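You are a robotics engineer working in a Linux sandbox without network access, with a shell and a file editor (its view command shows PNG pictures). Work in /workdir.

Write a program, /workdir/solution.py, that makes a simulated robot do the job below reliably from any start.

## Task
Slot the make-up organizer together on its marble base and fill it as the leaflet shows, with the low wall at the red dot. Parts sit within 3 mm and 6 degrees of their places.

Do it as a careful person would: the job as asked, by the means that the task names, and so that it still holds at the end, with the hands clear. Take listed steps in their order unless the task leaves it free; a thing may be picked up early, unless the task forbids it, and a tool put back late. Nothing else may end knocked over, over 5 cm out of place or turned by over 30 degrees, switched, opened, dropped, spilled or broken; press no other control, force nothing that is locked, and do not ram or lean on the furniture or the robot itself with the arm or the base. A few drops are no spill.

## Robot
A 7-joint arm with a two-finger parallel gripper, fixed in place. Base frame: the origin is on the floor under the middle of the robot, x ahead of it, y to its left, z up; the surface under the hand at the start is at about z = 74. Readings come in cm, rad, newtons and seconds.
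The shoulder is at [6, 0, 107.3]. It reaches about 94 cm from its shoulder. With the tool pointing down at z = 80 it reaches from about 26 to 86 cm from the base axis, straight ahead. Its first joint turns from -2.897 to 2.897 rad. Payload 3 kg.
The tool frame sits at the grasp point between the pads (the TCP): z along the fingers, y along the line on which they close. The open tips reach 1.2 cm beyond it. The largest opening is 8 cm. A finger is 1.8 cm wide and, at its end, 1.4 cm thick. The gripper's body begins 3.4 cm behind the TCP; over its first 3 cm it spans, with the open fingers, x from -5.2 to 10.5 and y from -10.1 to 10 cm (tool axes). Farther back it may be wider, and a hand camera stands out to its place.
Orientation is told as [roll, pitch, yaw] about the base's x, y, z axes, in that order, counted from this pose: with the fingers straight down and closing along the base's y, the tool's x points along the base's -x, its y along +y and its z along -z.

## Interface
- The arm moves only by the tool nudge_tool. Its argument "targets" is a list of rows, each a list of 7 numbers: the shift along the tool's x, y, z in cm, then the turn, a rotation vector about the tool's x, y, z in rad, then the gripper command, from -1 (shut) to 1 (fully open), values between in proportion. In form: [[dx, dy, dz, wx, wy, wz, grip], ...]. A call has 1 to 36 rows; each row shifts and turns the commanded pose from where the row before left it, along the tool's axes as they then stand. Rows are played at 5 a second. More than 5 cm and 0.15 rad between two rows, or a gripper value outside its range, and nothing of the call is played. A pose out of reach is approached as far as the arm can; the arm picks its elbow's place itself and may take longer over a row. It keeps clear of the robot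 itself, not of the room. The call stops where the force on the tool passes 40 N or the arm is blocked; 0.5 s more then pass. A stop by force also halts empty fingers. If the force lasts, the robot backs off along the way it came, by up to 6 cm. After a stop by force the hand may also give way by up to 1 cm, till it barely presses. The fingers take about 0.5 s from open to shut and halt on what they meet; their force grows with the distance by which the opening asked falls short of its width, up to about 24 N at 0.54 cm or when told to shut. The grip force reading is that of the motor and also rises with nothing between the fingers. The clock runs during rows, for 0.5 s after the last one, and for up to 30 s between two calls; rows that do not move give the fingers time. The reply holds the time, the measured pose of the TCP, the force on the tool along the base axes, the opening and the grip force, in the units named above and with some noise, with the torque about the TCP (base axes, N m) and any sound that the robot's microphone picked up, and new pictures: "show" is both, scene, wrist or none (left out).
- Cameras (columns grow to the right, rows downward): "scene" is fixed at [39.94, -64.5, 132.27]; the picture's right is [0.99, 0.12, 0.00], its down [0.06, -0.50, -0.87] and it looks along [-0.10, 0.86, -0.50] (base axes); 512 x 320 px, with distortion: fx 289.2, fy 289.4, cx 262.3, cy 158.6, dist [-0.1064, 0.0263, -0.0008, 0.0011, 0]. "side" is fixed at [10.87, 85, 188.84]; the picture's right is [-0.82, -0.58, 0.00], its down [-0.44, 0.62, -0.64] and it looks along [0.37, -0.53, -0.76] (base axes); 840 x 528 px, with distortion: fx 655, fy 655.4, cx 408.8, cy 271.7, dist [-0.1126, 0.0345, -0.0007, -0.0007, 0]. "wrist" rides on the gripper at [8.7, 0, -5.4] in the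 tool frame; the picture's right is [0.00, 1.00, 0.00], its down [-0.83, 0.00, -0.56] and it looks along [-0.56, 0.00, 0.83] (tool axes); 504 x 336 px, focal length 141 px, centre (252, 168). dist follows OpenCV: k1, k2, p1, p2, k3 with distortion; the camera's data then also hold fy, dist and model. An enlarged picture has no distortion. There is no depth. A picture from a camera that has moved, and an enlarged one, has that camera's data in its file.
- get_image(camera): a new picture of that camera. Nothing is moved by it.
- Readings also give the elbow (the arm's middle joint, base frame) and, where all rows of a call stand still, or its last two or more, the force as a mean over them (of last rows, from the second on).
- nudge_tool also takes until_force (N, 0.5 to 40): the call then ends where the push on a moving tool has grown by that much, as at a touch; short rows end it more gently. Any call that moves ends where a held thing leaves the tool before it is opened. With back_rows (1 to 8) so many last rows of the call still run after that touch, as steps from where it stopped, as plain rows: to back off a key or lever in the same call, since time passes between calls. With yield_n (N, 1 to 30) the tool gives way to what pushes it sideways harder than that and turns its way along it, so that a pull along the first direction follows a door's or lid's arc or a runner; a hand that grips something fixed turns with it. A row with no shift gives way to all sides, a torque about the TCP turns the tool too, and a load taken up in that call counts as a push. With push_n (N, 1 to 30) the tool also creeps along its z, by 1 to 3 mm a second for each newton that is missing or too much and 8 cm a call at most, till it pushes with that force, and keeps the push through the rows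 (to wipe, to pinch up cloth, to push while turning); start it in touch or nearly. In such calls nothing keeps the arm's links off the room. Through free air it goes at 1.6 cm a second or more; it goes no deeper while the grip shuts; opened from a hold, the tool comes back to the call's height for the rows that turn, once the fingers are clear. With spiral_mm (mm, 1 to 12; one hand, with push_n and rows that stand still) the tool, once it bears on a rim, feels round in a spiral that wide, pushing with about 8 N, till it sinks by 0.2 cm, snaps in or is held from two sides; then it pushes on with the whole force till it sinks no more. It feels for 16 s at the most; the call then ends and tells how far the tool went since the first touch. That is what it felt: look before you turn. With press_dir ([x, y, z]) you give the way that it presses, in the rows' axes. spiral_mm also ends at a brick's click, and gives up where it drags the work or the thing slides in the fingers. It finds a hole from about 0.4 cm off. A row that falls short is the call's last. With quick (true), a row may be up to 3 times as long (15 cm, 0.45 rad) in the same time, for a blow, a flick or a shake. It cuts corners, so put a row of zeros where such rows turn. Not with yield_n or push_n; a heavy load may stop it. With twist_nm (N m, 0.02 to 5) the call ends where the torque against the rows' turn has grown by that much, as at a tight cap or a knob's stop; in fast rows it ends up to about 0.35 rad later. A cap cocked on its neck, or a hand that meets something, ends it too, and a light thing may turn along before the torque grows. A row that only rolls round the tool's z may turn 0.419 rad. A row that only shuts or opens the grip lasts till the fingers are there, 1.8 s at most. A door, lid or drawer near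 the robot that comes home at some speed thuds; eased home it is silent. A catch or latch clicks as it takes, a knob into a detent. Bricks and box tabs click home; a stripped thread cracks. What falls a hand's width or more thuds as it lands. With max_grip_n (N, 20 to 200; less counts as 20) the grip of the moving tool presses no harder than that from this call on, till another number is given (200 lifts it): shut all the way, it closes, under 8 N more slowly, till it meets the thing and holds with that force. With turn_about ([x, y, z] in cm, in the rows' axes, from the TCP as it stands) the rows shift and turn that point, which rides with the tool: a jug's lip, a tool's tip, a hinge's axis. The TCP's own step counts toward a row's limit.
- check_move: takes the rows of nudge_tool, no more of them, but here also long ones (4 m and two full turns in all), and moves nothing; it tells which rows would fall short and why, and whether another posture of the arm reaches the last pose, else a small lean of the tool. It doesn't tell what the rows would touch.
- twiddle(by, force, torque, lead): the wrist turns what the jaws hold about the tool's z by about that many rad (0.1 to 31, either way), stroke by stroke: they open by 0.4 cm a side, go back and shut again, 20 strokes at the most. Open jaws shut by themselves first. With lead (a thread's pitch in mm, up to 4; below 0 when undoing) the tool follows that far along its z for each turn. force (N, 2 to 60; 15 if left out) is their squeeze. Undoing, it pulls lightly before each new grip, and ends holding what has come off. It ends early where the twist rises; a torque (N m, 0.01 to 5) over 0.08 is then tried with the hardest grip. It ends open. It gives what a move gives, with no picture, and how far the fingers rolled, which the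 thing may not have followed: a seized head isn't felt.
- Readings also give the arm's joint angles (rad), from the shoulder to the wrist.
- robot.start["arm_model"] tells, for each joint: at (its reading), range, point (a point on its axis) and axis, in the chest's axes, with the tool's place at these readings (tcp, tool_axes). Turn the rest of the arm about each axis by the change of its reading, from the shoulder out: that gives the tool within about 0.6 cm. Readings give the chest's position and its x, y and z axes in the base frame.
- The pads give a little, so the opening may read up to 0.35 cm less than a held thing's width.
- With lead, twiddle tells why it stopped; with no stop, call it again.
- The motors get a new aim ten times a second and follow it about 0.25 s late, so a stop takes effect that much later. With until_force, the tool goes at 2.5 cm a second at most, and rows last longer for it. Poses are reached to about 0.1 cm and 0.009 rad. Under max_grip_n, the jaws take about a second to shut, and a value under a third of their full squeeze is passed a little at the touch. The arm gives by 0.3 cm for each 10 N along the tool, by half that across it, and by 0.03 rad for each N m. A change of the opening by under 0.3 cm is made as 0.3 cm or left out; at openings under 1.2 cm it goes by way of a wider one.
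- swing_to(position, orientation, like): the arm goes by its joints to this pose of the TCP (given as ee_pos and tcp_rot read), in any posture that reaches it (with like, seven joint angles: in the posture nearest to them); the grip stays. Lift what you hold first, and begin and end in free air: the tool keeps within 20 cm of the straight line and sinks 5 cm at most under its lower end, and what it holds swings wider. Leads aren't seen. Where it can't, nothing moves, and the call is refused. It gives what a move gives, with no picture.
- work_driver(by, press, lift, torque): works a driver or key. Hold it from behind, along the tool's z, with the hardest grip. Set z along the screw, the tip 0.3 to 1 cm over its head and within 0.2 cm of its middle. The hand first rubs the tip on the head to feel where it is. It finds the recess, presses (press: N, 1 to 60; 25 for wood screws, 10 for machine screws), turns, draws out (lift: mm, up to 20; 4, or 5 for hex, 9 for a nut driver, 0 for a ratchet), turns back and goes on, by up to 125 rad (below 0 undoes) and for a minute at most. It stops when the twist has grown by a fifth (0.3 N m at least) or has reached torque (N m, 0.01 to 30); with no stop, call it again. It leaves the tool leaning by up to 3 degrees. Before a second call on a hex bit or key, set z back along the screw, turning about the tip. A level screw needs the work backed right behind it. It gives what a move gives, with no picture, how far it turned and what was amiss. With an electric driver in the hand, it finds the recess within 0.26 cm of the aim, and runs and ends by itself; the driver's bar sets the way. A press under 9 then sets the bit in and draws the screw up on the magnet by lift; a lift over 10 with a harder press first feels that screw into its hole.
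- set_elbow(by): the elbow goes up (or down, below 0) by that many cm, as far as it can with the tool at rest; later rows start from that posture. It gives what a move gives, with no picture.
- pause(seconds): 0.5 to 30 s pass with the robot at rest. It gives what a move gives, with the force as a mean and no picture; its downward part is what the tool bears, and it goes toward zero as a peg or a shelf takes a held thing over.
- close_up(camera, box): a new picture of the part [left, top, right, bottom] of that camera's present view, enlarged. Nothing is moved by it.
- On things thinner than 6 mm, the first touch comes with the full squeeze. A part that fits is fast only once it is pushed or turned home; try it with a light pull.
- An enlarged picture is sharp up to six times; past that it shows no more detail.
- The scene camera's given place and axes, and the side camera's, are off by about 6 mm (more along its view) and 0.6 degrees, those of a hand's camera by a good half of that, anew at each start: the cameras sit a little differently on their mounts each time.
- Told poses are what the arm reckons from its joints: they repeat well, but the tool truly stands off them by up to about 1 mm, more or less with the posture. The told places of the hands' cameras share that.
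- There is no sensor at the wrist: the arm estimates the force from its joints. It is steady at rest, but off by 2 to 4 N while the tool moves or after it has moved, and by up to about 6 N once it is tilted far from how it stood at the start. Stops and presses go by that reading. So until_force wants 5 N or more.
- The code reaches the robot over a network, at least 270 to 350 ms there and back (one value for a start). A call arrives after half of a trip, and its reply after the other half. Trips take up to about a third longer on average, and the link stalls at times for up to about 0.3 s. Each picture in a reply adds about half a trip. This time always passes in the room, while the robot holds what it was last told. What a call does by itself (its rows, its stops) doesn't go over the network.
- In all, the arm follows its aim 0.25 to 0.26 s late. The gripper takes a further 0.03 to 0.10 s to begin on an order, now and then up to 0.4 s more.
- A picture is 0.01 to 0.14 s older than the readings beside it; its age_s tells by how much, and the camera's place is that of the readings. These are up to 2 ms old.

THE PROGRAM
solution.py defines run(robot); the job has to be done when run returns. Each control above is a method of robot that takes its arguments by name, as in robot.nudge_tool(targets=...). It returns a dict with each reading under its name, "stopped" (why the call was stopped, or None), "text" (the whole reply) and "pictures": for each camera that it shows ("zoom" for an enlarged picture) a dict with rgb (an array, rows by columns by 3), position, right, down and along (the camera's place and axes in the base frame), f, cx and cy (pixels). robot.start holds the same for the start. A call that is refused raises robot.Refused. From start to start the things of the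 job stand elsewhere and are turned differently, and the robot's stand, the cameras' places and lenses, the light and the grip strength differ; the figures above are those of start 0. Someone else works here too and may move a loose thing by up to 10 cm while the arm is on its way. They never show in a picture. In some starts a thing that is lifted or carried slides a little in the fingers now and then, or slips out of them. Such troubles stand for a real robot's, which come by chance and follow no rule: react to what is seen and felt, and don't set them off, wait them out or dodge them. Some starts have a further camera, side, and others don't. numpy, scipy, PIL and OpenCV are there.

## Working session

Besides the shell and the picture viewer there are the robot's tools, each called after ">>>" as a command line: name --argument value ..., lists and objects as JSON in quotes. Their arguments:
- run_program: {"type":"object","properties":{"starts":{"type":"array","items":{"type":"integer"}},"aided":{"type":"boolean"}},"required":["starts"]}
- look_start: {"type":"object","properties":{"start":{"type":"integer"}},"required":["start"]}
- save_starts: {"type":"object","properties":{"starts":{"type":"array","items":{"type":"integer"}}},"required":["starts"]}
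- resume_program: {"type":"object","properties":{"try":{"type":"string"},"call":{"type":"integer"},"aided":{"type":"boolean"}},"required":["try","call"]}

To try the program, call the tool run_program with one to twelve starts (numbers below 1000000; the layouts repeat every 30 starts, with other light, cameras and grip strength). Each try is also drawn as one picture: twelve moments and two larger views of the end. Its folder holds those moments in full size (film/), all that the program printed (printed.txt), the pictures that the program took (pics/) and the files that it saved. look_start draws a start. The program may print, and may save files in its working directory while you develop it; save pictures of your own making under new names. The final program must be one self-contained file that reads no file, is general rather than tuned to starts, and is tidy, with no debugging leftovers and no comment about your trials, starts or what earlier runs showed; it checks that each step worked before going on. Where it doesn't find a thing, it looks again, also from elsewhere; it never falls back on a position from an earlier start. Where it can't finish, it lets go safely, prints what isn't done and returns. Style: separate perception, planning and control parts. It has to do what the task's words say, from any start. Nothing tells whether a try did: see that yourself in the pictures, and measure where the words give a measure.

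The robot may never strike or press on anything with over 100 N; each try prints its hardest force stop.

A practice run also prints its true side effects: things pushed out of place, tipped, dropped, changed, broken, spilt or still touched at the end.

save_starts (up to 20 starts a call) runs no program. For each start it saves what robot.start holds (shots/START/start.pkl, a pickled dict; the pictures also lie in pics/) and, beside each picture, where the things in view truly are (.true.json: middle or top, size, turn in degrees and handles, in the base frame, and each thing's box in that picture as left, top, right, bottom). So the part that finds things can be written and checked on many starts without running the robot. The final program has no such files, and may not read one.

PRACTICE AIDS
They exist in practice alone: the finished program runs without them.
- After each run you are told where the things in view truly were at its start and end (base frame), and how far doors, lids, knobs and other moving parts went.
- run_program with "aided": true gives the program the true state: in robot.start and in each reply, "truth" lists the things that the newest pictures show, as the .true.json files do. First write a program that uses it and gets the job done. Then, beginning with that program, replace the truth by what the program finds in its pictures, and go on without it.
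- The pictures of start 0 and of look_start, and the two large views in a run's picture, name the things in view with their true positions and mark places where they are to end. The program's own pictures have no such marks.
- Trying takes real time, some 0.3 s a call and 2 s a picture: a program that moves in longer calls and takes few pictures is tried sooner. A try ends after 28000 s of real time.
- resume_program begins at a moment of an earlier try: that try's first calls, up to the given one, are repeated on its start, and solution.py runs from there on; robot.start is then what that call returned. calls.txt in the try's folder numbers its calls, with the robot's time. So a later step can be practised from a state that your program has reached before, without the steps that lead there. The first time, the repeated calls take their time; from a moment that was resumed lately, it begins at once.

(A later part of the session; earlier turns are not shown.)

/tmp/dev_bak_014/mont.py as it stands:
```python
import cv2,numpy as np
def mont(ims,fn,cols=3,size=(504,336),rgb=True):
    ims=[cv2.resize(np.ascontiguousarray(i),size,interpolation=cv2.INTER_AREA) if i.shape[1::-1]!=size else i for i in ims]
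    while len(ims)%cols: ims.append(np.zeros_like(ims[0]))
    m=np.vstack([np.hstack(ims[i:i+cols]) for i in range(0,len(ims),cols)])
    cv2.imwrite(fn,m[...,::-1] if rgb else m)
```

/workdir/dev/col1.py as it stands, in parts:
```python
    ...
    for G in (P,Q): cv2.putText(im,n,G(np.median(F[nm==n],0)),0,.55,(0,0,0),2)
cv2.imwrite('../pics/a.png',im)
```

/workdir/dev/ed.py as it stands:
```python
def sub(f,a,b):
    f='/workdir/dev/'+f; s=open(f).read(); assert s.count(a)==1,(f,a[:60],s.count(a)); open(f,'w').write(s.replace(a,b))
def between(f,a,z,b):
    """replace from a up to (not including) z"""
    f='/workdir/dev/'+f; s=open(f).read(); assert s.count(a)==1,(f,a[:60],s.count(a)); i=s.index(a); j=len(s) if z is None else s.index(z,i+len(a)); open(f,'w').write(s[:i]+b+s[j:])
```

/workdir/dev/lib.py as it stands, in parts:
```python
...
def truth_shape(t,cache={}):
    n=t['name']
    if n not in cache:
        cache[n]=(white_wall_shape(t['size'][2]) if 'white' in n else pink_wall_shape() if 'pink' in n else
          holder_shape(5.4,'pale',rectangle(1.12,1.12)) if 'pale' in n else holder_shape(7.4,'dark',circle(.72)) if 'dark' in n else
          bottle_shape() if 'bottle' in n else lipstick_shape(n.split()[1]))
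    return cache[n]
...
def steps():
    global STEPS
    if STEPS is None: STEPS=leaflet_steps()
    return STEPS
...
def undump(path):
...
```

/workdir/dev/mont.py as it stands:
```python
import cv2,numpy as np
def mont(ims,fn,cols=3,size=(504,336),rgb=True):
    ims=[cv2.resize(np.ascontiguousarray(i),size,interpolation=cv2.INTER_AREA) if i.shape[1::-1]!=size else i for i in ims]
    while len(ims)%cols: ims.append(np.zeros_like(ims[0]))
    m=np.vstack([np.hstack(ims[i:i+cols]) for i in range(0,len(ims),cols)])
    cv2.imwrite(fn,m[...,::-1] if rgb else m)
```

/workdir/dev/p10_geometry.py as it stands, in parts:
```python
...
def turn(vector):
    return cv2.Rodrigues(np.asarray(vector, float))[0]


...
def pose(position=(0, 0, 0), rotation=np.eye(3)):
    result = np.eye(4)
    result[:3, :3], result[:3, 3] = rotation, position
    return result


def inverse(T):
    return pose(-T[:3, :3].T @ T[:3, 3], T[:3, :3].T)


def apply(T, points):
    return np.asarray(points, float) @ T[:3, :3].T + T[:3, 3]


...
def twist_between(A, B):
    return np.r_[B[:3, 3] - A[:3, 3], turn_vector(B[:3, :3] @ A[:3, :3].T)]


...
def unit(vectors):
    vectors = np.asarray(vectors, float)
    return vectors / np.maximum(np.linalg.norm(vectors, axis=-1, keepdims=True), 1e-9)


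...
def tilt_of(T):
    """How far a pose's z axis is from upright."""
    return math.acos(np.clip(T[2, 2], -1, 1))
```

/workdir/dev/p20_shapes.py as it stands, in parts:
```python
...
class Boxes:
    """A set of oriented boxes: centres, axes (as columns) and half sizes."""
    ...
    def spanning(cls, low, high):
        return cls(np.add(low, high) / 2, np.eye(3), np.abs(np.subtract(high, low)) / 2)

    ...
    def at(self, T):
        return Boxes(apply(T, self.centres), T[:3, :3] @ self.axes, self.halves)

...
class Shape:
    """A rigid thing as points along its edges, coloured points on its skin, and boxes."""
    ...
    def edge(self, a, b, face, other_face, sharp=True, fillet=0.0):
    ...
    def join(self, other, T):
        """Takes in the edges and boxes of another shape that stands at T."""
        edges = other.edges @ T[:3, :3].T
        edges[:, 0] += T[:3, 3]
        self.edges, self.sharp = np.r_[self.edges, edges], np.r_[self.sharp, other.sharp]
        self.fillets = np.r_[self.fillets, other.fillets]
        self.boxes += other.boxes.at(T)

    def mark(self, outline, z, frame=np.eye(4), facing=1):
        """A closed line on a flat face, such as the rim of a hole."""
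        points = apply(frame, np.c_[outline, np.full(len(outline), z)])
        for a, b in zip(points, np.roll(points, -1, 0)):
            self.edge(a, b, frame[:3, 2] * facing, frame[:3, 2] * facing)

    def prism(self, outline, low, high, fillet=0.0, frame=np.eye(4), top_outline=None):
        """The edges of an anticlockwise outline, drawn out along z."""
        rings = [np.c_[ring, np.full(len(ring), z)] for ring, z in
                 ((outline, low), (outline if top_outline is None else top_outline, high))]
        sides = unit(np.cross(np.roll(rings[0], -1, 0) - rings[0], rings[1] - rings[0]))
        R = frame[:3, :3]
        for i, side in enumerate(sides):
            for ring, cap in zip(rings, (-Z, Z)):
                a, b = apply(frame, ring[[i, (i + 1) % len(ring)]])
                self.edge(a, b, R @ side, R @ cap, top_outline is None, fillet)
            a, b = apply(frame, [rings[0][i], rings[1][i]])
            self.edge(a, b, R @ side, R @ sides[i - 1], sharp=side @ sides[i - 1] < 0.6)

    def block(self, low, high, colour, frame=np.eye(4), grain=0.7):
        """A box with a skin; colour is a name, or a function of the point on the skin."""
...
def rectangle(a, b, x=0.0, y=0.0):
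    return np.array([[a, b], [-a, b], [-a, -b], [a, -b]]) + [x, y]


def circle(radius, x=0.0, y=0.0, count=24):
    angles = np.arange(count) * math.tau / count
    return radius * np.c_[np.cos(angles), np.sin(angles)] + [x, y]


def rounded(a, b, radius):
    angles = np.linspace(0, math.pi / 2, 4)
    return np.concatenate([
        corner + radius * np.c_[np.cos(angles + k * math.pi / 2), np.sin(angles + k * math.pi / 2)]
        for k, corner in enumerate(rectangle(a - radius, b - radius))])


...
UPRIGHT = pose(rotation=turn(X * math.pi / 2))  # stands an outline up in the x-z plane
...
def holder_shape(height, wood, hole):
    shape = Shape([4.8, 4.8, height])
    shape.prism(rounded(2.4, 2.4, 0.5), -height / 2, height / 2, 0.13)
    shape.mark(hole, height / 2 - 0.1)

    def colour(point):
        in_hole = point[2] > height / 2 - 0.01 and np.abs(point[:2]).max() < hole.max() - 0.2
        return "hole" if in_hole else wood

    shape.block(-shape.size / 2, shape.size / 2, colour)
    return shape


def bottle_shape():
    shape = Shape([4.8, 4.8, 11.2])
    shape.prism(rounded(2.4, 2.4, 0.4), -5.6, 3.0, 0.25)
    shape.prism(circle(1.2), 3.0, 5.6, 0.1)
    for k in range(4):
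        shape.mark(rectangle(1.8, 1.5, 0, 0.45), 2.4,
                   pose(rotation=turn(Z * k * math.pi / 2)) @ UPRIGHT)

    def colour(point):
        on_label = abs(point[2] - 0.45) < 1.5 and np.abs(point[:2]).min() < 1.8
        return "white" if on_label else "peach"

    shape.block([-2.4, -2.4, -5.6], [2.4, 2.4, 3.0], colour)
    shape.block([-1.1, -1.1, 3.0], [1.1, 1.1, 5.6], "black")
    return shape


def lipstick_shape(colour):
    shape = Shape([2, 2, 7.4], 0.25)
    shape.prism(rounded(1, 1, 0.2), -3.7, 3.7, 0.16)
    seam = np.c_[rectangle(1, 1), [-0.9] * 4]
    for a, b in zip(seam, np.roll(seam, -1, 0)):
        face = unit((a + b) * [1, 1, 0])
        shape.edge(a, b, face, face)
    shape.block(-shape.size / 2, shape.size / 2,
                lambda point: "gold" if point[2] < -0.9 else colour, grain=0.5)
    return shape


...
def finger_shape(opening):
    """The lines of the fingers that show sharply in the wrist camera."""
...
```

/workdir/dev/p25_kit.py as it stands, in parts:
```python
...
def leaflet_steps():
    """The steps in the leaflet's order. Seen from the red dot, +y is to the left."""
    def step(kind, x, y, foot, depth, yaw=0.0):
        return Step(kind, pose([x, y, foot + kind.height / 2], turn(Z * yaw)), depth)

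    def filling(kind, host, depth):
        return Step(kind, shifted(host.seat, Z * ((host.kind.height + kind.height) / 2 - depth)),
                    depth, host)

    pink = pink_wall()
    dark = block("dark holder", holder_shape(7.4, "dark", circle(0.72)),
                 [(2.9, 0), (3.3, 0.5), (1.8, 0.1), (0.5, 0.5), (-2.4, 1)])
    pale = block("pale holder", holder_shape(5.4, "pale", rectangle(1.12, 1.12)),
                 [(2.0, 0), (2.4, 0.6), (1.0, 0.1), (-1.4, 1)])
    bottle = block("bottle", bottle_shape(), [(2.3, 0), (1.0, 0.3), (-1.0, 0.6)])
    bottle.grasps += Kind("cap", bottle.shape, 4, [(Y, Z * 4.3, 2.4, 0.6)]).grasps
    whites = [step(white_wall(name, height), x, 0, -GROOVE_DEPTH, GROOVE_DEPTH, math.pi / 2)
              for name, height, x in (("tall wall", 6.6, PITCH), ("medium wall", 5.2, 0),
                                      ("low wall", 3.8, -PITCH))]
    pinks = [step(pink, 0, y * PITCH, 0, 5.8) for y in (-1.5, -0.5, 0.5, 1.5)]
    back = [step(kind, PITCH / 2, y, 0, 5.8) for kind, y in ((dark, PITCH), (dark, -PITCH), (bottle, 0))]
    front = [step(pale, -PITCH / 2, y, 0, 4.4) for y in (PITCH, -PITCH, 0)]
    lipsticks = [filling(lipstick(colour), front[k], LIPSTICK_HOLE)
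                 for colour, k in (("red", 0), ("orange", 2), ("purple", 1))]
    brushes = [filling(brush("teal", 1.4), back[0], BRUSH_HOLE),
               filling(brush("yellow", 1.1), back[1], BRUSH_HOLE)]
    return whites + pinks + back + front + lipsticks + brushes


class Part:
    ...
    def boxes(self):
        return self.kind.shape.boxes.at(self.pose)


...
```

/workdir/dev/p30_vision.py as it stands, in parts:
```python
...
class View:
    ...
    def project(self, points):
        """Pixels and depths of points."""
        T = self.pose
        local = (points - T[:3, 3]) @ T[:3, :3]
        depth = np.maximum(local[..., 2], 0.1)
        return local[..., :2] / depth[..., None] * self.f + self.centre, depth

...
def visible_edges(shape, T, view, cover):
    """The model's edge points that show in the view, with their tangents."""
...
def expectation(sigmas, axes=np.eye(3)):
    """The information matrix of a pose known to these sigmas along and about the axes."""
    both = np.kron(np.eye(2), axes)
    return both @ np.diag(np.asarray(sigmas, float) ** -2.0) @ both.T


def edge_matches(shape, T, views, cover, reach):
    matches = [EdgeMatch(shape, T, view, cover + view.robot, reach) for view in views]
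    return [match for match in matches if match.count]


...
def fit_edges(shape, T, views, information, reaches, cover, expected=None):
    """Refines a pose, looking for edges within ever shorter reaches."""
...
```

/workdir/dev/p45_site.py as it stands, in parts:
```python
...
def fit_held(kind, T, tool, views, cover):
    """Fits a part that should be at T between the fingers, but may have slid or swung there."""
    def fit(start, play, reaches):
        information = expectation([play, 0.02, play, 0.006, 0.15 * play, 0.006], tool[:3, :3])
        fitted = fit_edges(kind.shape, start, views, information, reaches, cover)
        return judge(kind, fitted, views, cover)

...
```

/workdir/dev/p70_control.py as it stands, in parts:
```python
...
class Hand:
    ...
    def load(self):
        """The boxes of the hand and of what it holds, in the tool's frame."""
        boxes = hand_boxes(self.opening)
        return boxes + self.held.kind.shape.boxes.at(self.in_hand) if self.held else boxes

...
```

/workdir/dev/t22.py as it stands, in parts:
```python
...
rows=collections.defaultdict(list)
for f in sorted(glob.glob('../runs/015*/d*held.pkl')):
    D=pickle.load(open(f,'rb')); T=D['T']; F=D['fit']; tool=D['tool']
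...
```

View /workdir/pics/a.png

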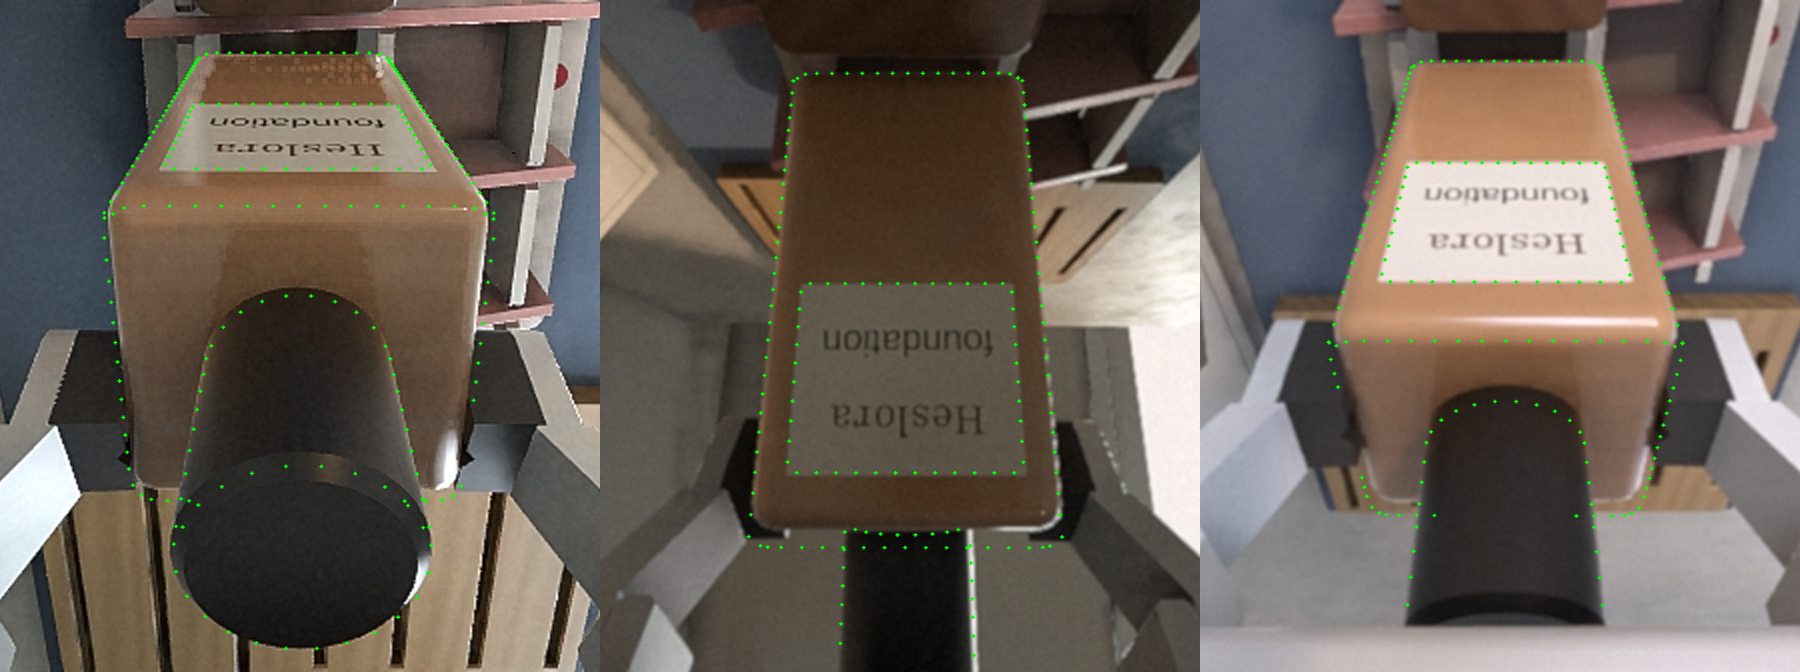

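```bash
cd /workdir/dev; export OMP_NUM_THREADS=1 OPENBLAS_NUM_THREADS=1; cat > t24.py <<'E'
from lib import *
def mk(p):
    shape = Shape([4.8, 4.8, 11.2])
    shape.prism(rounded(2.4, 2.4, p['r']), -5.6, p['sh'], p['fil'])
    shape.prism(circle(p['cr']), p['sh']-0.0, p['top'], p['cf'])
    for k in range(4):
        shape.mark(rectangle(p['lw'], p['lh'], 0, p['lz']), 2.4, pose(rotation=turn(Z * k * math.pi / 2)) @ UPRIGHT)
    shape.boxes=Boxes.spanning([-2.4, -2.4, -5.6], [2.4, 2.4, p['sh']])+Boxes.spanning([-1.1, -1.1, p['sh']], [1.1, 1.1, p['top']])
    return shape
DS=[undump(f) for f in sorted(glob.glob('../runs/015*/d*held.pkl')) if pickle.load(open(f,'rb'))['kind']=='bottle']
def score(p,ret=False):
    s=mk(p); tot=[]; out=[]
    for D in DS:
        v=D['views'][:1]
        T=fit_edges(s,D['fit'],v,expectation([.2]*3+[.01]*3),[.15,.1,.05,.05],D['cover'])
        m=edge_matches(s,T,v,D['cover'],.1)[0]
        tot.append((m.weight*np.exp(-.5*(m.offset/(0.5+.02*m.scale))**2)).mean())
        tr=[t for t in D['truth'] if 'bottle' in t['name']][0]
        out.append(T[:3,3]-tr['centre'])
    return (np.mean(tot),np.median(out,0),np.std(out,0)) if ret else np.mean(tot)
p=dict(r=.4,sh=2.8,fil=.25,cr=1.2,top=5.6,cf=.1,lw=1.8,lh=1.5,lz=.45)
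print(score(dict(p,sh=3.0),1)); print(score(p,1)); best=score(p)
for step in (.1,.05,.025):
  for rep in range(2):
    for k in p:
        for s in (1,-1):
            q=dict(p); q[k]+=s*step
            if q[k]<0: continue
            sc=score(q)
            if sc>best: best,p=sc,q; break
  print({k:round(v,3) for k,v in p.items()},score(p,1))
E
time python3 t24.py
```

```text
(np.float64(0.6076070150955933), array([-0.01,  0.01, -0.06]), array([0.07, 0.07, 0.1 ]))
(np.float64(0.6901637933607402), array([-0.01,  0.  , -0.11]), array([0.07, 0.08, 0.06]))
{'r': 0.5, 'sh': 2.7, 'fil': 0.35, 'cr': 1.2, 'top': 5.8, 'cf': 0.1, 'lw': 1.8, 'lh': 1.5, 'lz': 0.45} (np.float64(0.7677571979770481), array([-0.01, -0.05,  0.04]), array([0.07, 0.09, 0.06]))
{'r': 0.5, 'sh': 2.7, 'fil': 0.35, 'cr': 1.2, 'top': 5.85, 'cf': 0.1, 'lw': 1.8, 'lh': 1.5, 'lz': 0.45} (np.float64(0.7679636724580675), array([-0.01, -0.05,  0.03]), array([0.07, 0.09, 0.06]))
{'r': 0.5, 'sh': 2.7, 'fil': 0.375, 'cr': 1.175, 'top': 5.9, 'cf': 0.075, 'lw': 1.8, 'lh': 1.5, 'lz': 0.45} (np.float64(0.7745692706374007), array([-0.01, -0.06,  0.04]), array([0.07, 0.09, 0.06]))
real	0m22.492s
user	0m22.352s
sys	0m0.124s
```

```bash
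cd /workdir/dev; export OMP_NUM_THREADS=1 OPENBLAS_NUM_THREADS=1; python3 - <<'E'
s=open('t24.py').read()
s=s.replace("shape.prism(circle(p['cr']), p['sh']-0.0, p['top'], p['cf'])","shape.prism(circle(p['cr']), p['sh'], 5.6-p['cf']); shape.mark(circle(p['cr']-p['cf']),5.6)").replace("p['top']","5.6").replace("top=5.6,","").replace("cf=.1,","cf=.15,").replace("r=.4,sh=2.8,fil=.25","r=.4,sh=2.8,fil=.4").replace("(.1,.05,.025)","(.05,.025)")
open('t24.py','w').write(s)
E
time python3 t24.py
```

```text
(np.float64(0.6203882364202029), array([-0.01,  0.  , -0.11]), array([0.07, 0.08, 0.09]))
(np.float64(0.7150063124412355), array([-0.01, -0.  , -0.07]), array([0.07, 0.08, 0.06]))
{'r': 0.5, 'sh': 2.75, 'fil': 0.4, 'cr': 1.15, 'cf': 0.15, 'lw': 1.8, 'lh': 1.5, 'lz': 0.5} (np.float64(0.7480202475253814), array([-0.01, -0.07,  0.01]), array([0.07, 0.1 , 0.06]))
{'r': 0.5, 'sh': 2.775, 'fil': 0.4, 'cr': 1.175, 'cf': 0.175, 'lw': 1.8, 'lh': 1.525, 'lz': 0.5} (np.float64(0.7592246112992128), array([-0.01, -0.04, -0.01]), array([0.07, 0.09, 0.06]))
real	0m13.763s
user	0m13.611s
sys	0m0.141s
```

```bash
cd /workdir/dev; export OMP_NUM_THREADS=1 OPENBLAS_NUM_THREADS=1; cat > t25.py <<'E'
from lib import *
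which=sys.argv[1]
def mk(p):
    if 'holder' in which:
        h=7.4 if 'dark' in which else 5.4
        s=Shape([4.8,4.8,h]); s.prism(rounded(p['w'],p['w'],p['r']),-h/2,h/2+p['dz'],p['fil'])
        s.mark(circle(p['hole']) if 'dark' in which else rectangle(p['hole'],p['hole']),h/2-p['hz'])
        s.boxes=Boxes.spanning(-s.size/2,s.size/2); return s
    if 'lip' in which:
        s=Shape([2,2,7.4],.25); s.prism(rounded(p['w'],p['w'],p['r']),-3.7,3.7+p['dz'],p['fil'])
        seam = np.c_[rectangle(1, 1), [p['seam']] * 4]
        for a, b in zip(seam, np.roll(seam, -1, 0)):
            face = unit((a + b) * [1, 1, 0]); s.edge(a, b, face, face)
        s.boxes=Boxes.spanning(-s.size/2,s.size/2); return s
p={'dark holder':dict(w=2.4,r=.5,fil=.13,hole=.72,hz=.1,dz=0),'pale holder':dict(w=2.4,r=.5,fil=.13,hole=1.12,hz=.1,dz=0),'lipstick':dict(w=1,r=.2,fil=.16,seam=-.9,dz=0)}[which]
DS=[undump(f) for f in sorted(glob.glob('../runs/015*/d*held.pkl')) if which in pickle.load(open(f,'rb'))['kind']][:16]
def score(p,ret=False):
    s=mk(p); tot=[]; out=[]
    for D in DS:
        v=D['views'][:1]
        T=fit_edges(s,D['fit'],v,expectation([.2]*3+[.01]*3),[.15,.1,.05,.05],D['cover'])
        m=edge_matches(s,T,v,D['cover'],.1)[0]
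        tot.append((m.weight*np.exp(-.5*(m.offset/(0.5+.02*m.scale))**2)).mean())
        tr=[t for t in D['truth'] if np.linalg.norm(np.subtract(t['centre'],T[:3,3]))<2]
        if tr: out.append(T[:3,3]-tr[0]['centre'])
    return (round(np.mean(tot),3),np.median(out,0),np.std(out,0)) if ret else np.mean(tot)
print(which,len(DS),score(p,1)); best=score(p)
for step in (.08,.04,.02):
  for rep in range(2):
    for k in p:
        for s in (1,-1):
            q=dict(p); q[k]+=s*step
            if q[k]<0 and k in('r','fil'): continue
            sc=score(q)
            if sc>best+.001: best,p=sc,q; break
print({k:round(v,3) for k,v in p.items()},score(p,1))
E
(python3 t25.py 'dark holder' > o1.txt; python3 t25.py lipstick >> o1.txt) & python3 t25.py 'pale holder'; wait; cat o1.txt
```

```text
pale holder 16 (np.float64(0.603), array([-0.08, -0.06, -0.23]), array([0.12, 0.15, 0.11]))
{'w': 2.44, 'r': 0.5, 'fil': 0.13, 'hole': 1.06, 'hz': 0.1, 'dz': 0} (np.float64(0.736), array([-0.09, -0.1 , -0.3 ]), array([0.14, 0.14, 0.12]))
dark holder 16 (np.float64(0.649), array([-0.03, -0.01, -0.11]), array([0.07, 0.08, 0.06]))
{'w': 2.4, 'r': 0.46, 'fil': 0.13, 'hole': 0.64, 'hz': 0.1, 'dz': 0} (np.float64(0.752), array([-0.03, -0.02, -0.11]), array([0.06, 0.08, 0.06]))
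lipstick 16 (np.float64(0.795), array([-0.01, -0.03, -0.12]), array([0.13, 0.08, 0.11]))
{'w': 1, 'r': 0.26, 'fil': 0.2, 'seam': -0.9, 'dz': -0.08} (np.float64(0.809), array([-0.05, -0.03, -0.06]), array([0.09, 0.08, 0.07]))
```

```bash
cd /workdir/dev; export OMP_NUM_THREADS=1 OPENBLAS_NUM_THREADS=1; cat > t23.py <<'E'
from lib import *
K={s.kind.name:s.kind for s in steps()}
ims=[]
def big(v,items,cover,s=2):
    im=cv2.resize(v.rgb,None,fx=s,fy=s,interpolation=cv2.INTER_CUBIC)
    for shape,T in items:
        P,_=visible_edges(shape,T,v,cover)
        for u in v.project(P)[0]: cv2.circle(im,tuple(int(round(((c+.5)*s-.5)*16)) for c in u),20,(0,255,0),-1,cv2.LINE_AA,4)
    return im
name=sys.argv[1]
F=[f for f in sorted(glob.glob('../runs/015*/d*held.pkl')) if name in pickle.load(open(f,'rb'))['kind']]
for f in F[::max(1,len(F)//6)][:6]:
    D=undump(f); k=K[D['kind']]; v=D['views'][0]
    T=fit_edges(k.shape,D['fit'],[v],expectation([.2]*3+[.01]*3),[.15,.1,.05,.05],D['cover'])
    tr=[t for t in D['truth'] if np.linalg.norm(np.subtract(t['centre'],T[:3,3]))<2]
    print(f,twist_between(D['fit'],T),tr and T[:3,3]-tr[0]['centre'],(inverse(D['tool'])@T)[:3,3])
    ims.append(big(v,[(k.shape,T)],v.robot)[:,200:800])
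mont(ims,'../pics/a.png',cols=3,size=(600,672))
E
python3 t23.py pale
```

```text
../runs/015_start30/d058_held.pkl [ 0.01 -0.01 -0.01 -0.    0.01 -0.  ] [-0.09 -0.05 -0.07] [ 0.26 -0.01  2.25]
../runs/015_start30/d080_held.pkl [ 0.05  0.03  0.   -0.   -0.01 -0.  ] [ 0.06  0.08 -0.17] [ 0.06 -0.12  2.76]
../runs/015_start35/d072_held.pkl [ 0.07 -0.05 -0.06 -0.    0.    0.01] [-0.14 -0.1  -0.35] [-0.43  0.13  2.29]
../runs/015_start35/d084_held.pkl [0.02 0.   0.01 0.   0.   0.  ] [ 0.01 -0.05 -0.22] [-0.36  0.1   2.26]
../runs/015_start44/d064_held.pkl [ 0.03 -0.11  0.02 -0.   -0.   -0.  ] [ 0.03 -0.14 -0.07] [-0.35  0.17  2.34]
../runs/015_start44/d085_held.pkl [ 0.01 -0.05  0.04 -0.   -0.    0.  ] [ 0.02 -0.09 -0.14] [-0.38  0.09  3.17]
```

View /workdir/pics/a.png

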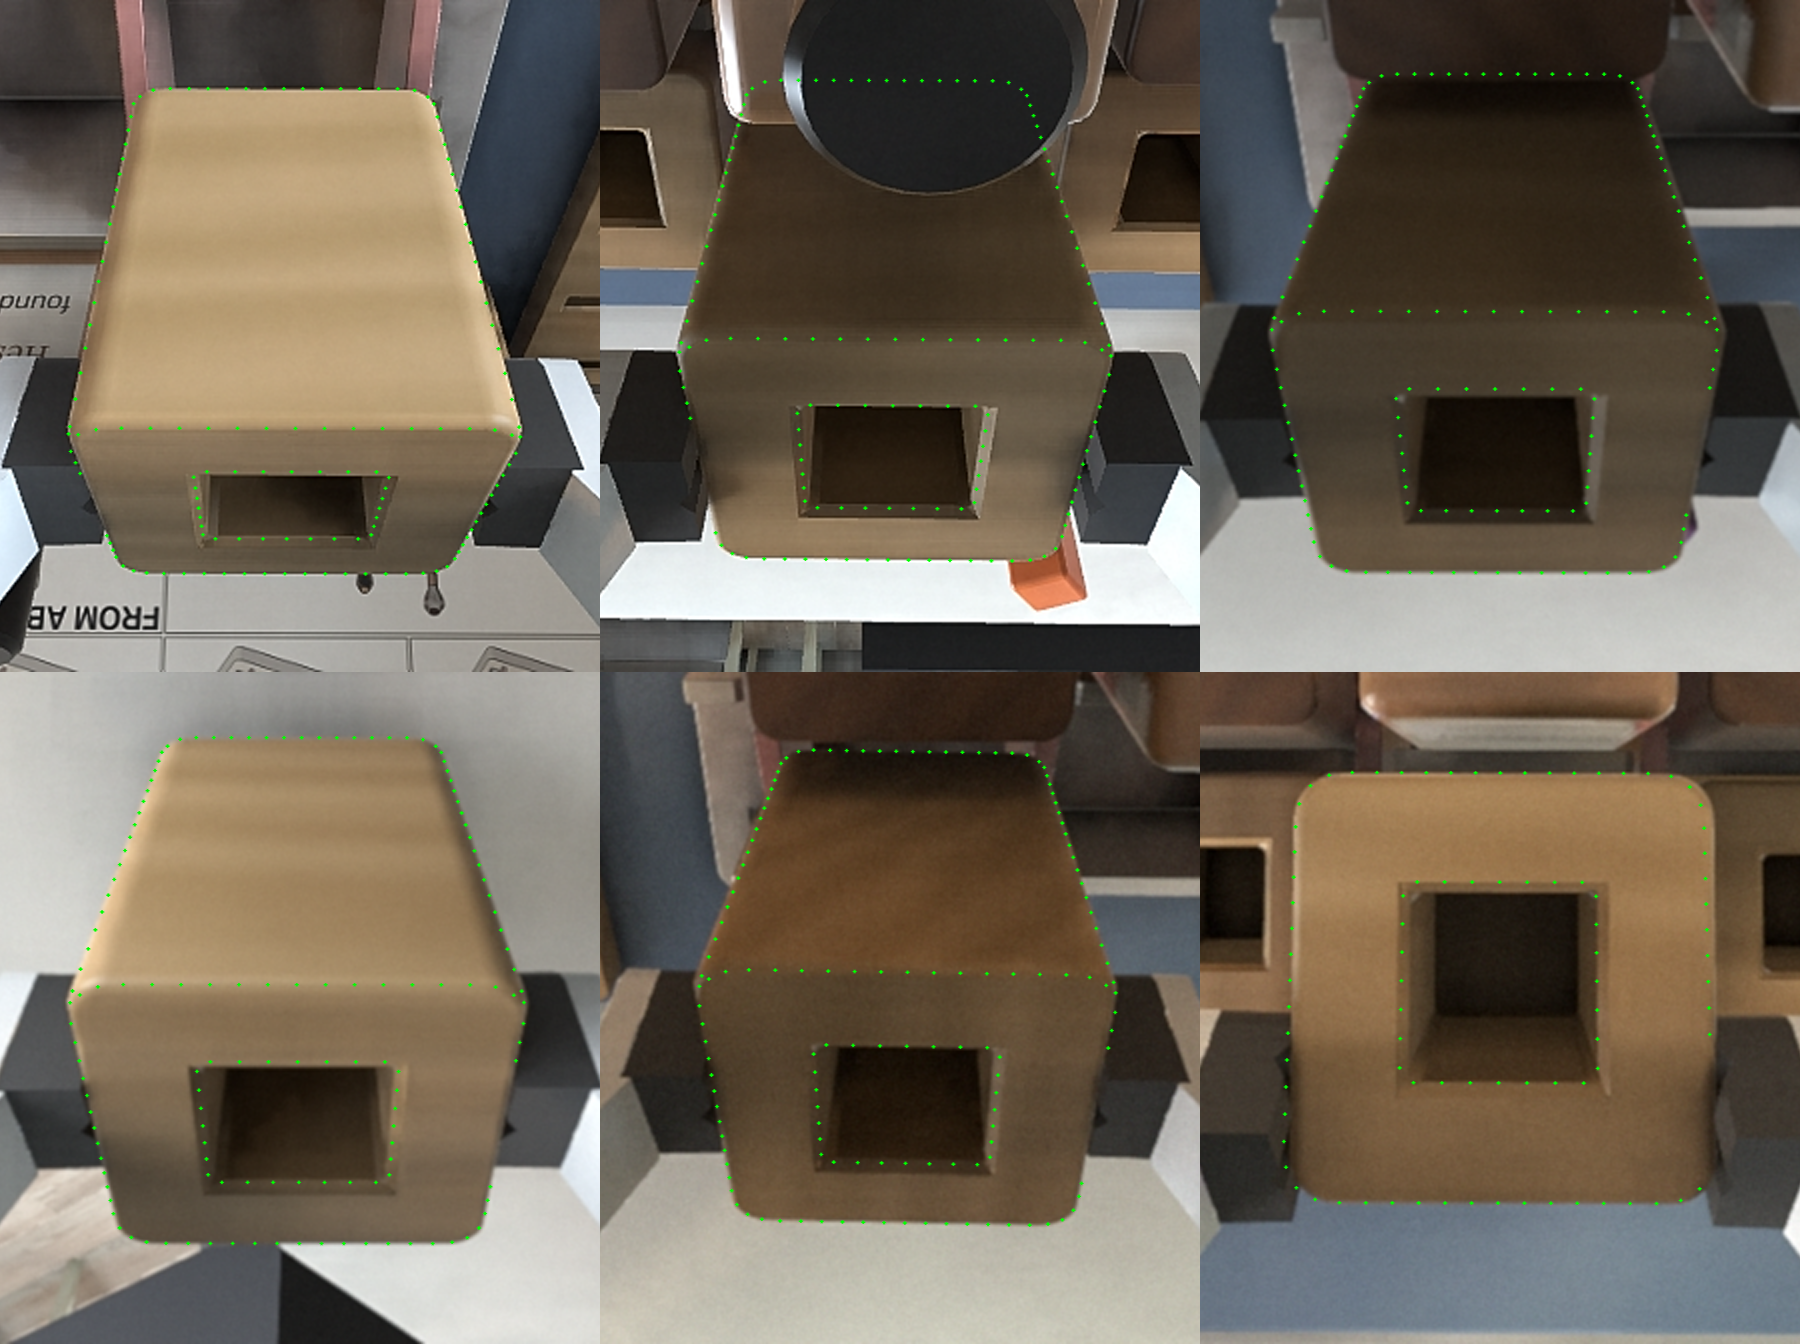

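```bash
cd /workdir/dev; export OMP_NUM_THREADS=1 OPENBLAS_NUM_THREADS=1; python3 - <<'E'
from ed import *
sub('p20_shapes.py','''    def prism(self,''','''    def funnel(self, outline, z, chamfer):
        """The chamfered mouth of a hole in a top face."""
        inner = np.c_[outline, np.full(len(outline), z - chamfer)]
        outer = np.c_[outline * (1 + chamfer / outline.max()), np.full(len(outline), z)]
        for k in range(len(outline)):
            inward = unit(np.cross(Z, inner[k] - inner[k - 1]))
            self.edge(outer[k - 1], outer[k], Z, unit(inward + Z))
            self.edge(inner[k - 1], inner[k], unit(inward + Z), inward)

    def prism(self,''')
s=open('t25.py').read()
s=s.replace("s.mark(circle(p['hole']) if 'dark' in which else rectangle(p['hole'],p['hole']),h/2-p['hz'])","s.funnel(circle(p['hole'],count=16) if 'dark' in which else rectangle(p['hole'],p['hole']),h/2,p['hz'])")
s=s.replace("hole=.72,hz=.1","hole=.66,hz=.14").replace("hole=1.12,hz=.1","hole=1.06,hz=.14").replace("[:16]","[::2][:20]")
open('t25.py','w').write(s)
E
(python3 t25.py 'dark holder' > o1.txt) & python3 t25.py 'pale holder'; wait; cat o1.txt
cat > t26.py <<'E'
from lib import *
K={s.kind.name:s.kind for s in steps()}
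import collections
R=collections.defaultdict(list)
for f in sorted(glob.glob('../runs/015*/d*held.pkl')):
    D=undump(f); k=K[D['kind']]; v=D['views'][0]
    T=fit_edges(k.shape,D['fit'],[v],expectation([.2]*3+[.01]*3),[.15,.1,.05,.05],D['cover'])
    # opening from finger boxes
    op=2*(abs(apply(inverse(D['tool']),v.robot.centres[0])[1])-.725)
    F=fit_edges(finger_shape(op),D['tool'],[v],expectation([.02,.3,.02,.001,.001,.001],D['tool'][:3,:3]),[.3,.15,.1,.05],k.shape.boxes.at(T))
    n=len(visible_edges(finger_shape(op),D['tool'],v,k.shape.boxes.at(T))[0])
    R[f[12:19]].append('%s %.2f/%s'%(D['kind'][:2],(inverse(D['tool'])@T)[1,3],'%.2f'%(inverse(D['tool'])@F)[1,3] if n>30 else '-'))
for k,v in R.items(): print(k,*v,sep='|')
E
python3 t26.py
```

```text
pale holder 14 (np.float64(0.67), array([ 0.02, -0.05, -0.12]), array([0.08, 0.15, 0.09]))
{'w': 2.4, 'r': 0.46, 'fil': 0.17, 'hole': 1.06, 'hz': 0.14, 'dz': 0} (np.float64(0.679), array([ 0.01, -0.05, -0.1 ]), array([0.07, 0.14, 0.09]))
dark holder 20 (np.float64(0.702), array([-0.03,  0.01, -0.09]), array([0.08, 0.11, 0.14]))
{'w': 2.4, 'r': 0.46, 'fil': 0.13, 'hole': 0.66, 'hz': 0.14, 'dz': 0} (np.float64(0.705), array([-0.02,  0.01, -0.1 ]), array([0.07, 0.1 , 0.13]))
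start30|ta -0.03/-0.03|ta -0.02/-0.02|me -0.04/-0.05|lo -0.05/-0.05|pi -0.07/-0.07|pi -0.09/-0.09|pi -0.12/-0.14|pi -0.12/-0.10|da -0.00/0.01|da -0.01/-0.01|bo -0.05/-0.03|pa -0.01/0.00|pa -0.10/-0.08|ye -0.02/-0.03|pa -0.14/-0.11|pa -0.14/-0.11|pa -0.12/-0.13|re -0.09/-0.11|or 0.04/0.01|pu 0.02/0.01|te -0.02/-0.04|ye -0.08/-0.09
start33|ta -0.01/-0.10|me -0.01/-0.08|lo -0.06/-0.06|pi 0.01/-0.00|pi 0.00/-0.02|pi 0.00/-0.01|pi 0.00/-0.03|da -0.02/-0.01|da 0.02/0.02|bo -0.03/-0.04
start34|ta -0.02/-0.04|me -0.03/-0.02|lo -0.04/-0.03|pi -0.11/-0.08|pi -0.04/-0.05|pi -0.02/0.00|pi -0.00/0.00|pi 0.01/0.00|pi -0.06/-0.03|da -0.07/-0.06|pa -0.06/-0.06|ye -0.00/0.01|ye -0.01/0.00|te -0.01/-0.00
start35|ta 0.07/0.09|me 0.09/0.10|lo 0.10/0.11|lo 0.11/0.11|pi 0.13/0.09|pi 0.12/0.08|pi 0.15/0.10|pi 0.14/0.09|pi 0.13/0.08|pi 0.12/0.07|pi 0.11/0.07|da 0.13/0.08|da 0.02/0.01|bo 0.10/0.08|pa 0.12/0.08|pa 0.09/0.07|pa 0.13/0.10|pa 0.11/0.08|pa 0.12/0.09|pa 0.12/0.08|pa 0.10/0.04|pa 0.02/0.01|pa 0.09/0.05|pa 0.11/0.10|re 0.05/0.05|or 0.15/0.09|pu 0.14/0.10|pu 0.14/0.10|te 0.08/0.09|te 0.12/0.09|te 0.14/0.10|te 0.15/0.12|te 0.16/0.13|te 0.14/0.11|ye 0.02/0.01|ye 0.03/0.01
start40|ta 0.06/0.00|me 0.04/-0.02|me 0.05/-0.03|lo 0.00/0.01|pi -0.02/-0.02|pi -0.01/-0.01|pi -0.05/-0.05|pi -0.05/-0.03|da 0.02/-0.01|da 0.02/0.00|da 0.02/-0.00|da 0.01/-0.01|da -0.07/-0.06|bo 0.01/-0.01
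start44|ta 0.07/0.11|me 0.01/0.08|lo 0.07/0.08|pi 0.05/0.01|pi 0.02/-0.00|pi 0.01/-0.01|pi 0.07/0.04|da -0.03/0.02|da 0.13/0.13|da 0.14/0.14|da 0.13/0.15|da 0.13/0.16|bo 0.00/0.03|pa 0.17/0.13|pa 0.16/0.12|pa 0.13/0.11|ye 0.02/0.01|te 0.03/0.04|te 0.05/0.04|pa 0.09/0.14|pa 0.09/0.14|pa 0.10/0.12|pa 0.10/0.07|pa 0.10/0.07|re 0.05/0.00|or 0.13/0.12|pu 0.15/0.15|te 0.10/0.09|ye 0.04/0.05
start45|ta 0.00/0.00|me -0.02/-0.02|lo -0.01/-0.01|pi -0.08/-0.09|pi -0.05/-0.04|pi -0.06/-0.04|pi -0.08/-0.07|da -0.01/-0.01|da -0.07/-0.05|bo -0.01/0.01
start57|ta -0.06/-0.08|me -0.06/-0.07|me -0.05/-0.06|lo -0.03/-0.01|pi -0.07/-0.09|pi -0.06/-0.06|pi -0.05/-0.05|pi -0.07/-0.07|da -0.10/-0.07|da -0.01/-0.03|bo -0.10/-0.11
start58|ta -0.00/-0.03|me -0.02/0.00|lo -0.04/-0.02|pi 0.01/-0.01|pi 0.01/-0.01|pi -0.01/-0.04|pi 0.01/0.01|da 0.02/0.04|da 0.03/-0.05|da -0.13/-0.03|da -0.13/-0.04|da -0.01/0.09|da 0.02/0.09|da 0.02/0.09|da 0.02/0.09|bo -0.07/-0.05|bo -0.08/-0.05
start61|ta 0.03/0.07|ta 0.03/0.06|me 0.05/0.08|me 0.06/0.09|lo 0.08/0.07|lo 0.07/0.07|pi 0.02/0.00|pi 0.07/0.06|pi 0.02/0.00|pi 0.00/-0.00|da 0.11/0.09|ye 0.06/0.01|te 0.01/0.02|da 0.05/0.03|da 0.05/0.03|da 0.03/0.03|bo 0.06/0.05|bo 0.06/0.05
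start66|ta -0.04/-0.03|ta -0.04/0.02|ta -0.03/-0.02|me -0.13/-0.13|lo -0.03/-0.01|lo -0.02/0.01|pi -0.12/-0.09|pi -0.06/-0.03|pi -0.04/0.03|pi -0.06/0.02|da -0.15/-0.07|da -0.04/-0.01
start85|ta -0.00/-0.06|me -0.02/-0.06|lo -0.08/-0.08|pi -0.16/-0.14|pi -0.13/-0.12|pi -0.14/-0.14|pi -0.04/-0.16|da -0.15/-0.16|da 0.04/-0.10|da 0.02/-0.10|da -0.13/-0.16|bo -0.08/-0.04|pa -0.14/-0.13|pa -0.15/-0.12|pa -0.12/-0.14|re -0.13/-0.13|or -0.00/-0.00|or -0.00/-0.00|or -0.00/-0.01|or -0.01/0.00|pu 0.01/0.00|te -0.04/-0.05|ye -0.05/-0.05
```

```bash
cd /workdir/dev; export OMP_NUM_THREADS=1 OPENBLAS_NUM_THREADS=1; python3 - <<'E'
from ed import *
sub('p20_shapes.py','''    shape.prism(rounded(2.4, 2.4, 0.5), -height / 2, height / 2, 0.13)
    shape.mark(hole, height / 2 - 0.1)
''','''    shape.prism(rounded(2.4, 2.4, 0.46), -height / 2, height / 2, 0.15)
    shape.funnel(hole, height / 2, 0.14)
''')
sub('p20_shapes.py',"np.abs(point[:2]).max() < hole.max() - 0.2","np.abs(point[:2]).max() < hole.max() - 0.14")
sub('p20_shapes.py','''    shape.prism(rounded(2.4, 2.4, 0.4), -5.6, 3.0, 0.25)
    shape.prism(circle(1.2), 3.0, 5.6, 0.1)
''','''    shape.prism(rounded(2.4, 2.4, 0.47), -5.6, 2.8, 0.4)
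    shape.prism(circle(1.18), 2.8, 5.43)
    shape.mark(circle(1.01), 5.6)
''')
sub('p20_shapes.py',"rectangle(1.8, 1.5, 0, 0.45)","rectangle(1.8, 1.5, 0, 0.5)")
sub('p20_shapes.py',"abs(point[2] - 0.45)","abs(point[2] - 0.5)")
sub('p20_shapes.py','''[2.4, 2.4, 3.0], colour)
    shape.block([-1.1, -1.1, 3.0]''','''[2.4, 2.4, 2.8], colour)
    shape.block([-1.1, -1.1, 2.8]''')
sub('p20_shapes.py',"shape.prism(rounded(1, 1, 0.2), -3.7, 3.7, 0.16)","shape.prism(rounded(1, 1, 0.25), -3.7, 3.66, 0.2)")
sub('p25_kit.py',"circle(0.72)","circle(0.66, count=16)")
sub('p25_kit.py',"rectangle(1.12, 1.12)","rectangle(1.06, 1.06)")
E
sed -i 's/rectangle(1.12,1.12)/rectangle(1.06,1.06)/; s/circle(.72)/circle(.66,count=16)/' lib.py
cat > t27.py <<'E'
from lib import *
import lib,collections,multiprocessing as mp
K={s.kind.name:s.kind for s in steps()}
def one(f):
    D=undump(f); k=K[D['kind']]; T=D['T']; tool=D['tool']; L=[]
    lib.LOG=lambda *a:L.append(' '.join(map(str,a)))
    t0=time.time(); F=fit_held(k,T,tool,D['views'],D['cover']).pose; dt=time.time()-t0
    tr=[t for t in (D['truth'] or []) if np.linalg.norm(np.subtract(t['centre'],F[:3,3]))<2.5]
    e=F[:3,3]-tr[0]['centre'] if tr else np.full(3,np.nan)
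    return f,D['kind'],twist_between(inverse(tool)@T,inverse(tool)@F),e,T[:3,3]-F[:3,3]+e,math.degrees(tilt_of(F)),tr[0]['tilt'] if tr else np.nan,L,dt
if __name__=='__main__':
    R=mp.Pool(2).map(one,sorted(glob.glob('../runs/%s*/d*held.pkl'%(sys.argv[1] if len(sys.argv)>1 else '015'))),4)
    bias={s:np.nanmedian([r[3] for r in R if r[0][8:-13]==s],0) for s in {r[0][8:-13] for r in R}}
    rows=collections.defaultdict(list)
    for f,kind,d,e,e0,ti,tt,L,dt in R:
        e=e-bias[f[8:-13]]; e0=e0-bias[f[8:-13]]; rows[kind.split()[-1]].append(np.r_[e,ti-tt])
        if np.linalg.norm(d[:3])>.35 or abs(d[4])>.04 or np.abs(e).max()>.24 or abs(ti-tt)>1.6: print(f[17:-9],kind[:9].ljust(9),'moved',d[[0,2,4]],'err',e,'was',e0,'tilt %.1f'%ti,tt,*(L if '-v' in sys.argv else []))
    for k,v in rows.items(): print(k.ljust(16),len(v),np.nanmedian(v,0),np.nanstd(v,0))
    print('time',np.mean([r[-1] for r in R]))
E
sed -i 's/information = expectation(\[play, 0.02, play, 0.006, 0.15 \* play, 0.006\]/information = expectation([play, 0.08, play, 0.006, 0.15 * play, 0.006]/' p45_site.py; python3 t27.py 2>&1 | grep -v Warn
```

```text
  for k,v in rows.items(): print(k.ljust(16),len(v),np.nanmedian(v,0),np.nanstd(v,0))
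  var = nanvar(a, axis=axis, dtype=dtype, out=out, ddof=ddof,
30/d071 pale hold moved [-0.55  0.34 -0.  ] err [ 0.08  0.11 -0.01] was [0.72 0.06 0.01] tilt 0.1 1
34/d030 pink wall moved [ 0.25  1.63 -0.09] err [-0.17 -0.06  0.37] was [ 0.07 -0.04  2.  ] tilt 5.1 1
34/d031 pink wall moved [-0.16  0.42  0.08] err [-0.01 -0.05  0.05] was [-0.17 -0.06  0.47] tilt 0.8 1
34/d050 yellow br moved [-0.39  0.37  0.03] err [nan nan nan] was [nan nan nan] tilt 89.9 nan
35/d015 low wall  moved [-0.08  0.3   0.02] err [-0.   -0.   -0.27] was [ 0.12 -0.12  0.02] tilt 1.3 0
35/d016 low wall  moved [ 0.02 -0.03 -0.  ] err [ 0.02 -0.02 -0.32] was [ 0.05  0.01 -0.35] tilt 1.5 0
35/d112 purple li moved [-0.36  0.17  0.01] err [-0.08  0.   -0.04] was [0.28 0.14 0.13] tilt 0.6 0
35/d118 teal brus moved [-0.01  0.31 -0.01] err [nan nan nan] was [nan nan nan] tilt 0.6 nan
35/d136 yellow br moved [-0.1   0.54  0.  ] err [nan nan nan] was [nan nan nan] tilt 0.0 nan
44/d080 teal brus moved [-0.37  0.16 -0.01] err [nan nan nan] was [nan nan nan] tilt 86.0 nan
44/d085 pale hold moved [ 0.   -0.01 -0.  ] err [ 0.01 -0.04 -0.06] was [ 0.01  0.01 -0.07] tilt 3.8 1
44/d088 pale hold moved [ 0.51 -0.06  0.19] err [ 0.08 -0.08  0.07] was [-0.25  0.02 -0.32] tilt 11.2 11
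44/d091 pale hold moved [ 0.61 -0.06  0.26] err [ 0.06 -0.01  0.11] was [-0.36  0.03 -0.35] tilt 15.2 15
58/d048 dark hold moved [0.2  0.39 0.  ] err [ 0.1  -0.05 -0.31] was [ 0.42 -0.23 -0.03] tilt 0.5 0
61/d005 tall wall moved [-0.4   0.23 -0.01] err [ 0.12 -0.18 -0.09] was [0.07 0.22 0.14] tilt 0.6 0
61/d011 medium wa moved [-0.36  0.49  0.01] err [ 0.08 -0.2  -0.34] was [0.03 0.16 0.15] tilt 1.2 0
61/d012 medium wa moved [ 0.01 -0.01 -0.  ] err [ 0.08 -0.19 -0.33] was [ 0.08 -0.2  -0.33] tilt 1.4 0
61/d017 low wall  moved [-0.42  0.29 -0.01] err [ 0.12 -0.27 -0.18] was [0.04 0.15 0.11] tilt 0.7 0
61/d018 low wall  moved [ 0. -0.  0.] err [ 0.12 -0.26 -0.17] was [ 0.11 -0.26 -0.17] tilt 0.8 1
61/d061 dark hold moved [ 0.1  -0.1   0.04] err [-0.    0.14  0.01] was [ 0.13  0.12 -0.05] tilt 2.1 2
66/d005 tall wall moved [-0.17  0.34 -0.  ] err [ 0.09  0.17 -0.17] was [ 0.09 -0.09  0.12] tilt 0.1 0
66/d021 low wall  moved [-0.38  0.29 -0.03] err [ 0.12  0.34 -0.28] was [ 0.11 -0.03  0.01] tilt 1.7 0
66/d022 low wall  moved [ 0.   -0.01  0.  ] err [ 0.12  0.29 -0.39] was [ 0.12  0.29 -0.39] tilt 0.4 0
85/d045 dark hold moved [-0.45  0.43  0.02] err [ 0.19 -0.22 -0.13] was [ 0.67 -0.66 -0.07] tilt 1.1 0
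85/d046 dark hold moved [ 0.05 -0.03 -0.  ] err [ 0.25 -0.51 -0.52] was [ 0.21 -0.46 -0.51] tilt 0.3 0
85/d069 pale hold moved [-0.05  0.04 -0.  ] err [-0.03 -0.   -0.03] was [0.02 0.   0.01] tilt 0.3 2
85/d074 red lipst moved [-0.05 -0.15  0.03] err [-0.15  0.06 -0.08] was [-0.1  -0.06 -0.23] tilt 2.2 0
85/d079 orange li moved [ 0.14  0.02 -0.08] err [ 0.12 -0.13  0.01] was [ 0.16 -0.13  0.15] tilt 4.6 1
85/d080 orange li moved [-0.02 -0.02  0.  ] err [ 0.12 -0.13  0.01] was [ 0.13 -0.12 -0.01] tilt 4.6 1
85/d083 orange li moved [-0.    0.01  0.  ] err [ 0.18 -0.11 -0.04] was [ 0.17 -0.1  -0.03] tilt 0.4 4
85/d086 orange li moved [-0.05 -0.03  0.  ] err [ 0.15 -0.07  0.  ] was [ 0.15 -0.05 -0.06] tilt 0.2 4
wall             99 [0.   0.   0.   0.33] [0.06 0.1  0.11 0.56]
holder           66 [ 0.   -0.   -0.01 -0.34] [0.08 0.09 0.09 0.63]
bottle           12 [-0.01  0.02  0.04  0.19] [0.03 0.07 0.04 0.46]
brush            23 [nan nan nan nan] [nan nan nan nan]
lipstick         16 [-0.05 -0.02  0.    0.15] [0.11 0.07 0.05 1.98]
time 2.049311634567049
```

```bash
cd /workdir/dev; export OMP_NUM_THREADS=1 OPENBLAS_NUM_THREADS=1; cat > t28.py <<'E'
from lib import *
K={s.kind.name:s.kind for s in steps()}
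def big(v,items,cover,s=1.5):
    im=cv2.resize(v.rgb,None,fx=s,fy=s,interpolation=cv2.INTER_CUBIC)
    for (shape,T),col in zip(items,[(0,255,0),(255,0,255)]):
        P,_=visible_edges(shape,T,v,cover)
        for u in v.project(P)[0]: cv2.circle(im,tuple(int(round(((c+.5)*s-.5)*16)) for c in u),14,col,-1,cv2.LINE_AA,4)
    return im
ims=[]
for a in sys.argv[2:]:
    s,d=a.split('/'); D=undump(f'../runs/{sys.argv[1]}_start{s}/{d}_held.pkl'); k=K[D['kind']]
    F=fit_held(k,D['T'],D['tool'],D['views'],D['cover']).pose
    for v in D['views']: ims.append(big(v,[(k.shape,F),(k.shape,D['T'])],v.robot+D['cover']))
mont(ims,'../pics/a.png',cols=2,size=(756,504))
E
python3 t28.py 015 61/d011 66/d021 85/d045
```

```text
  held firm 1.00 0.52 11.2 [-0.02  0.01  0.08 -0.  ] slid 1.00 0.72 22.5 [-0.36  0.05  0.49  0.01]
  held firm 1.00 0.60 12.6 [-0.03  0.04  0.05 -0.  ] slid 1.00 0.71 16.8 [-0.38 -0.01  0.29 -0.03]
  held firm 0.78 0.17 -2.4 [ 0.04 -0.02  0.07 -0.  ] slid 0.84 0.51 10.1 [-0.45 -0.18  0.43  0.02]
```

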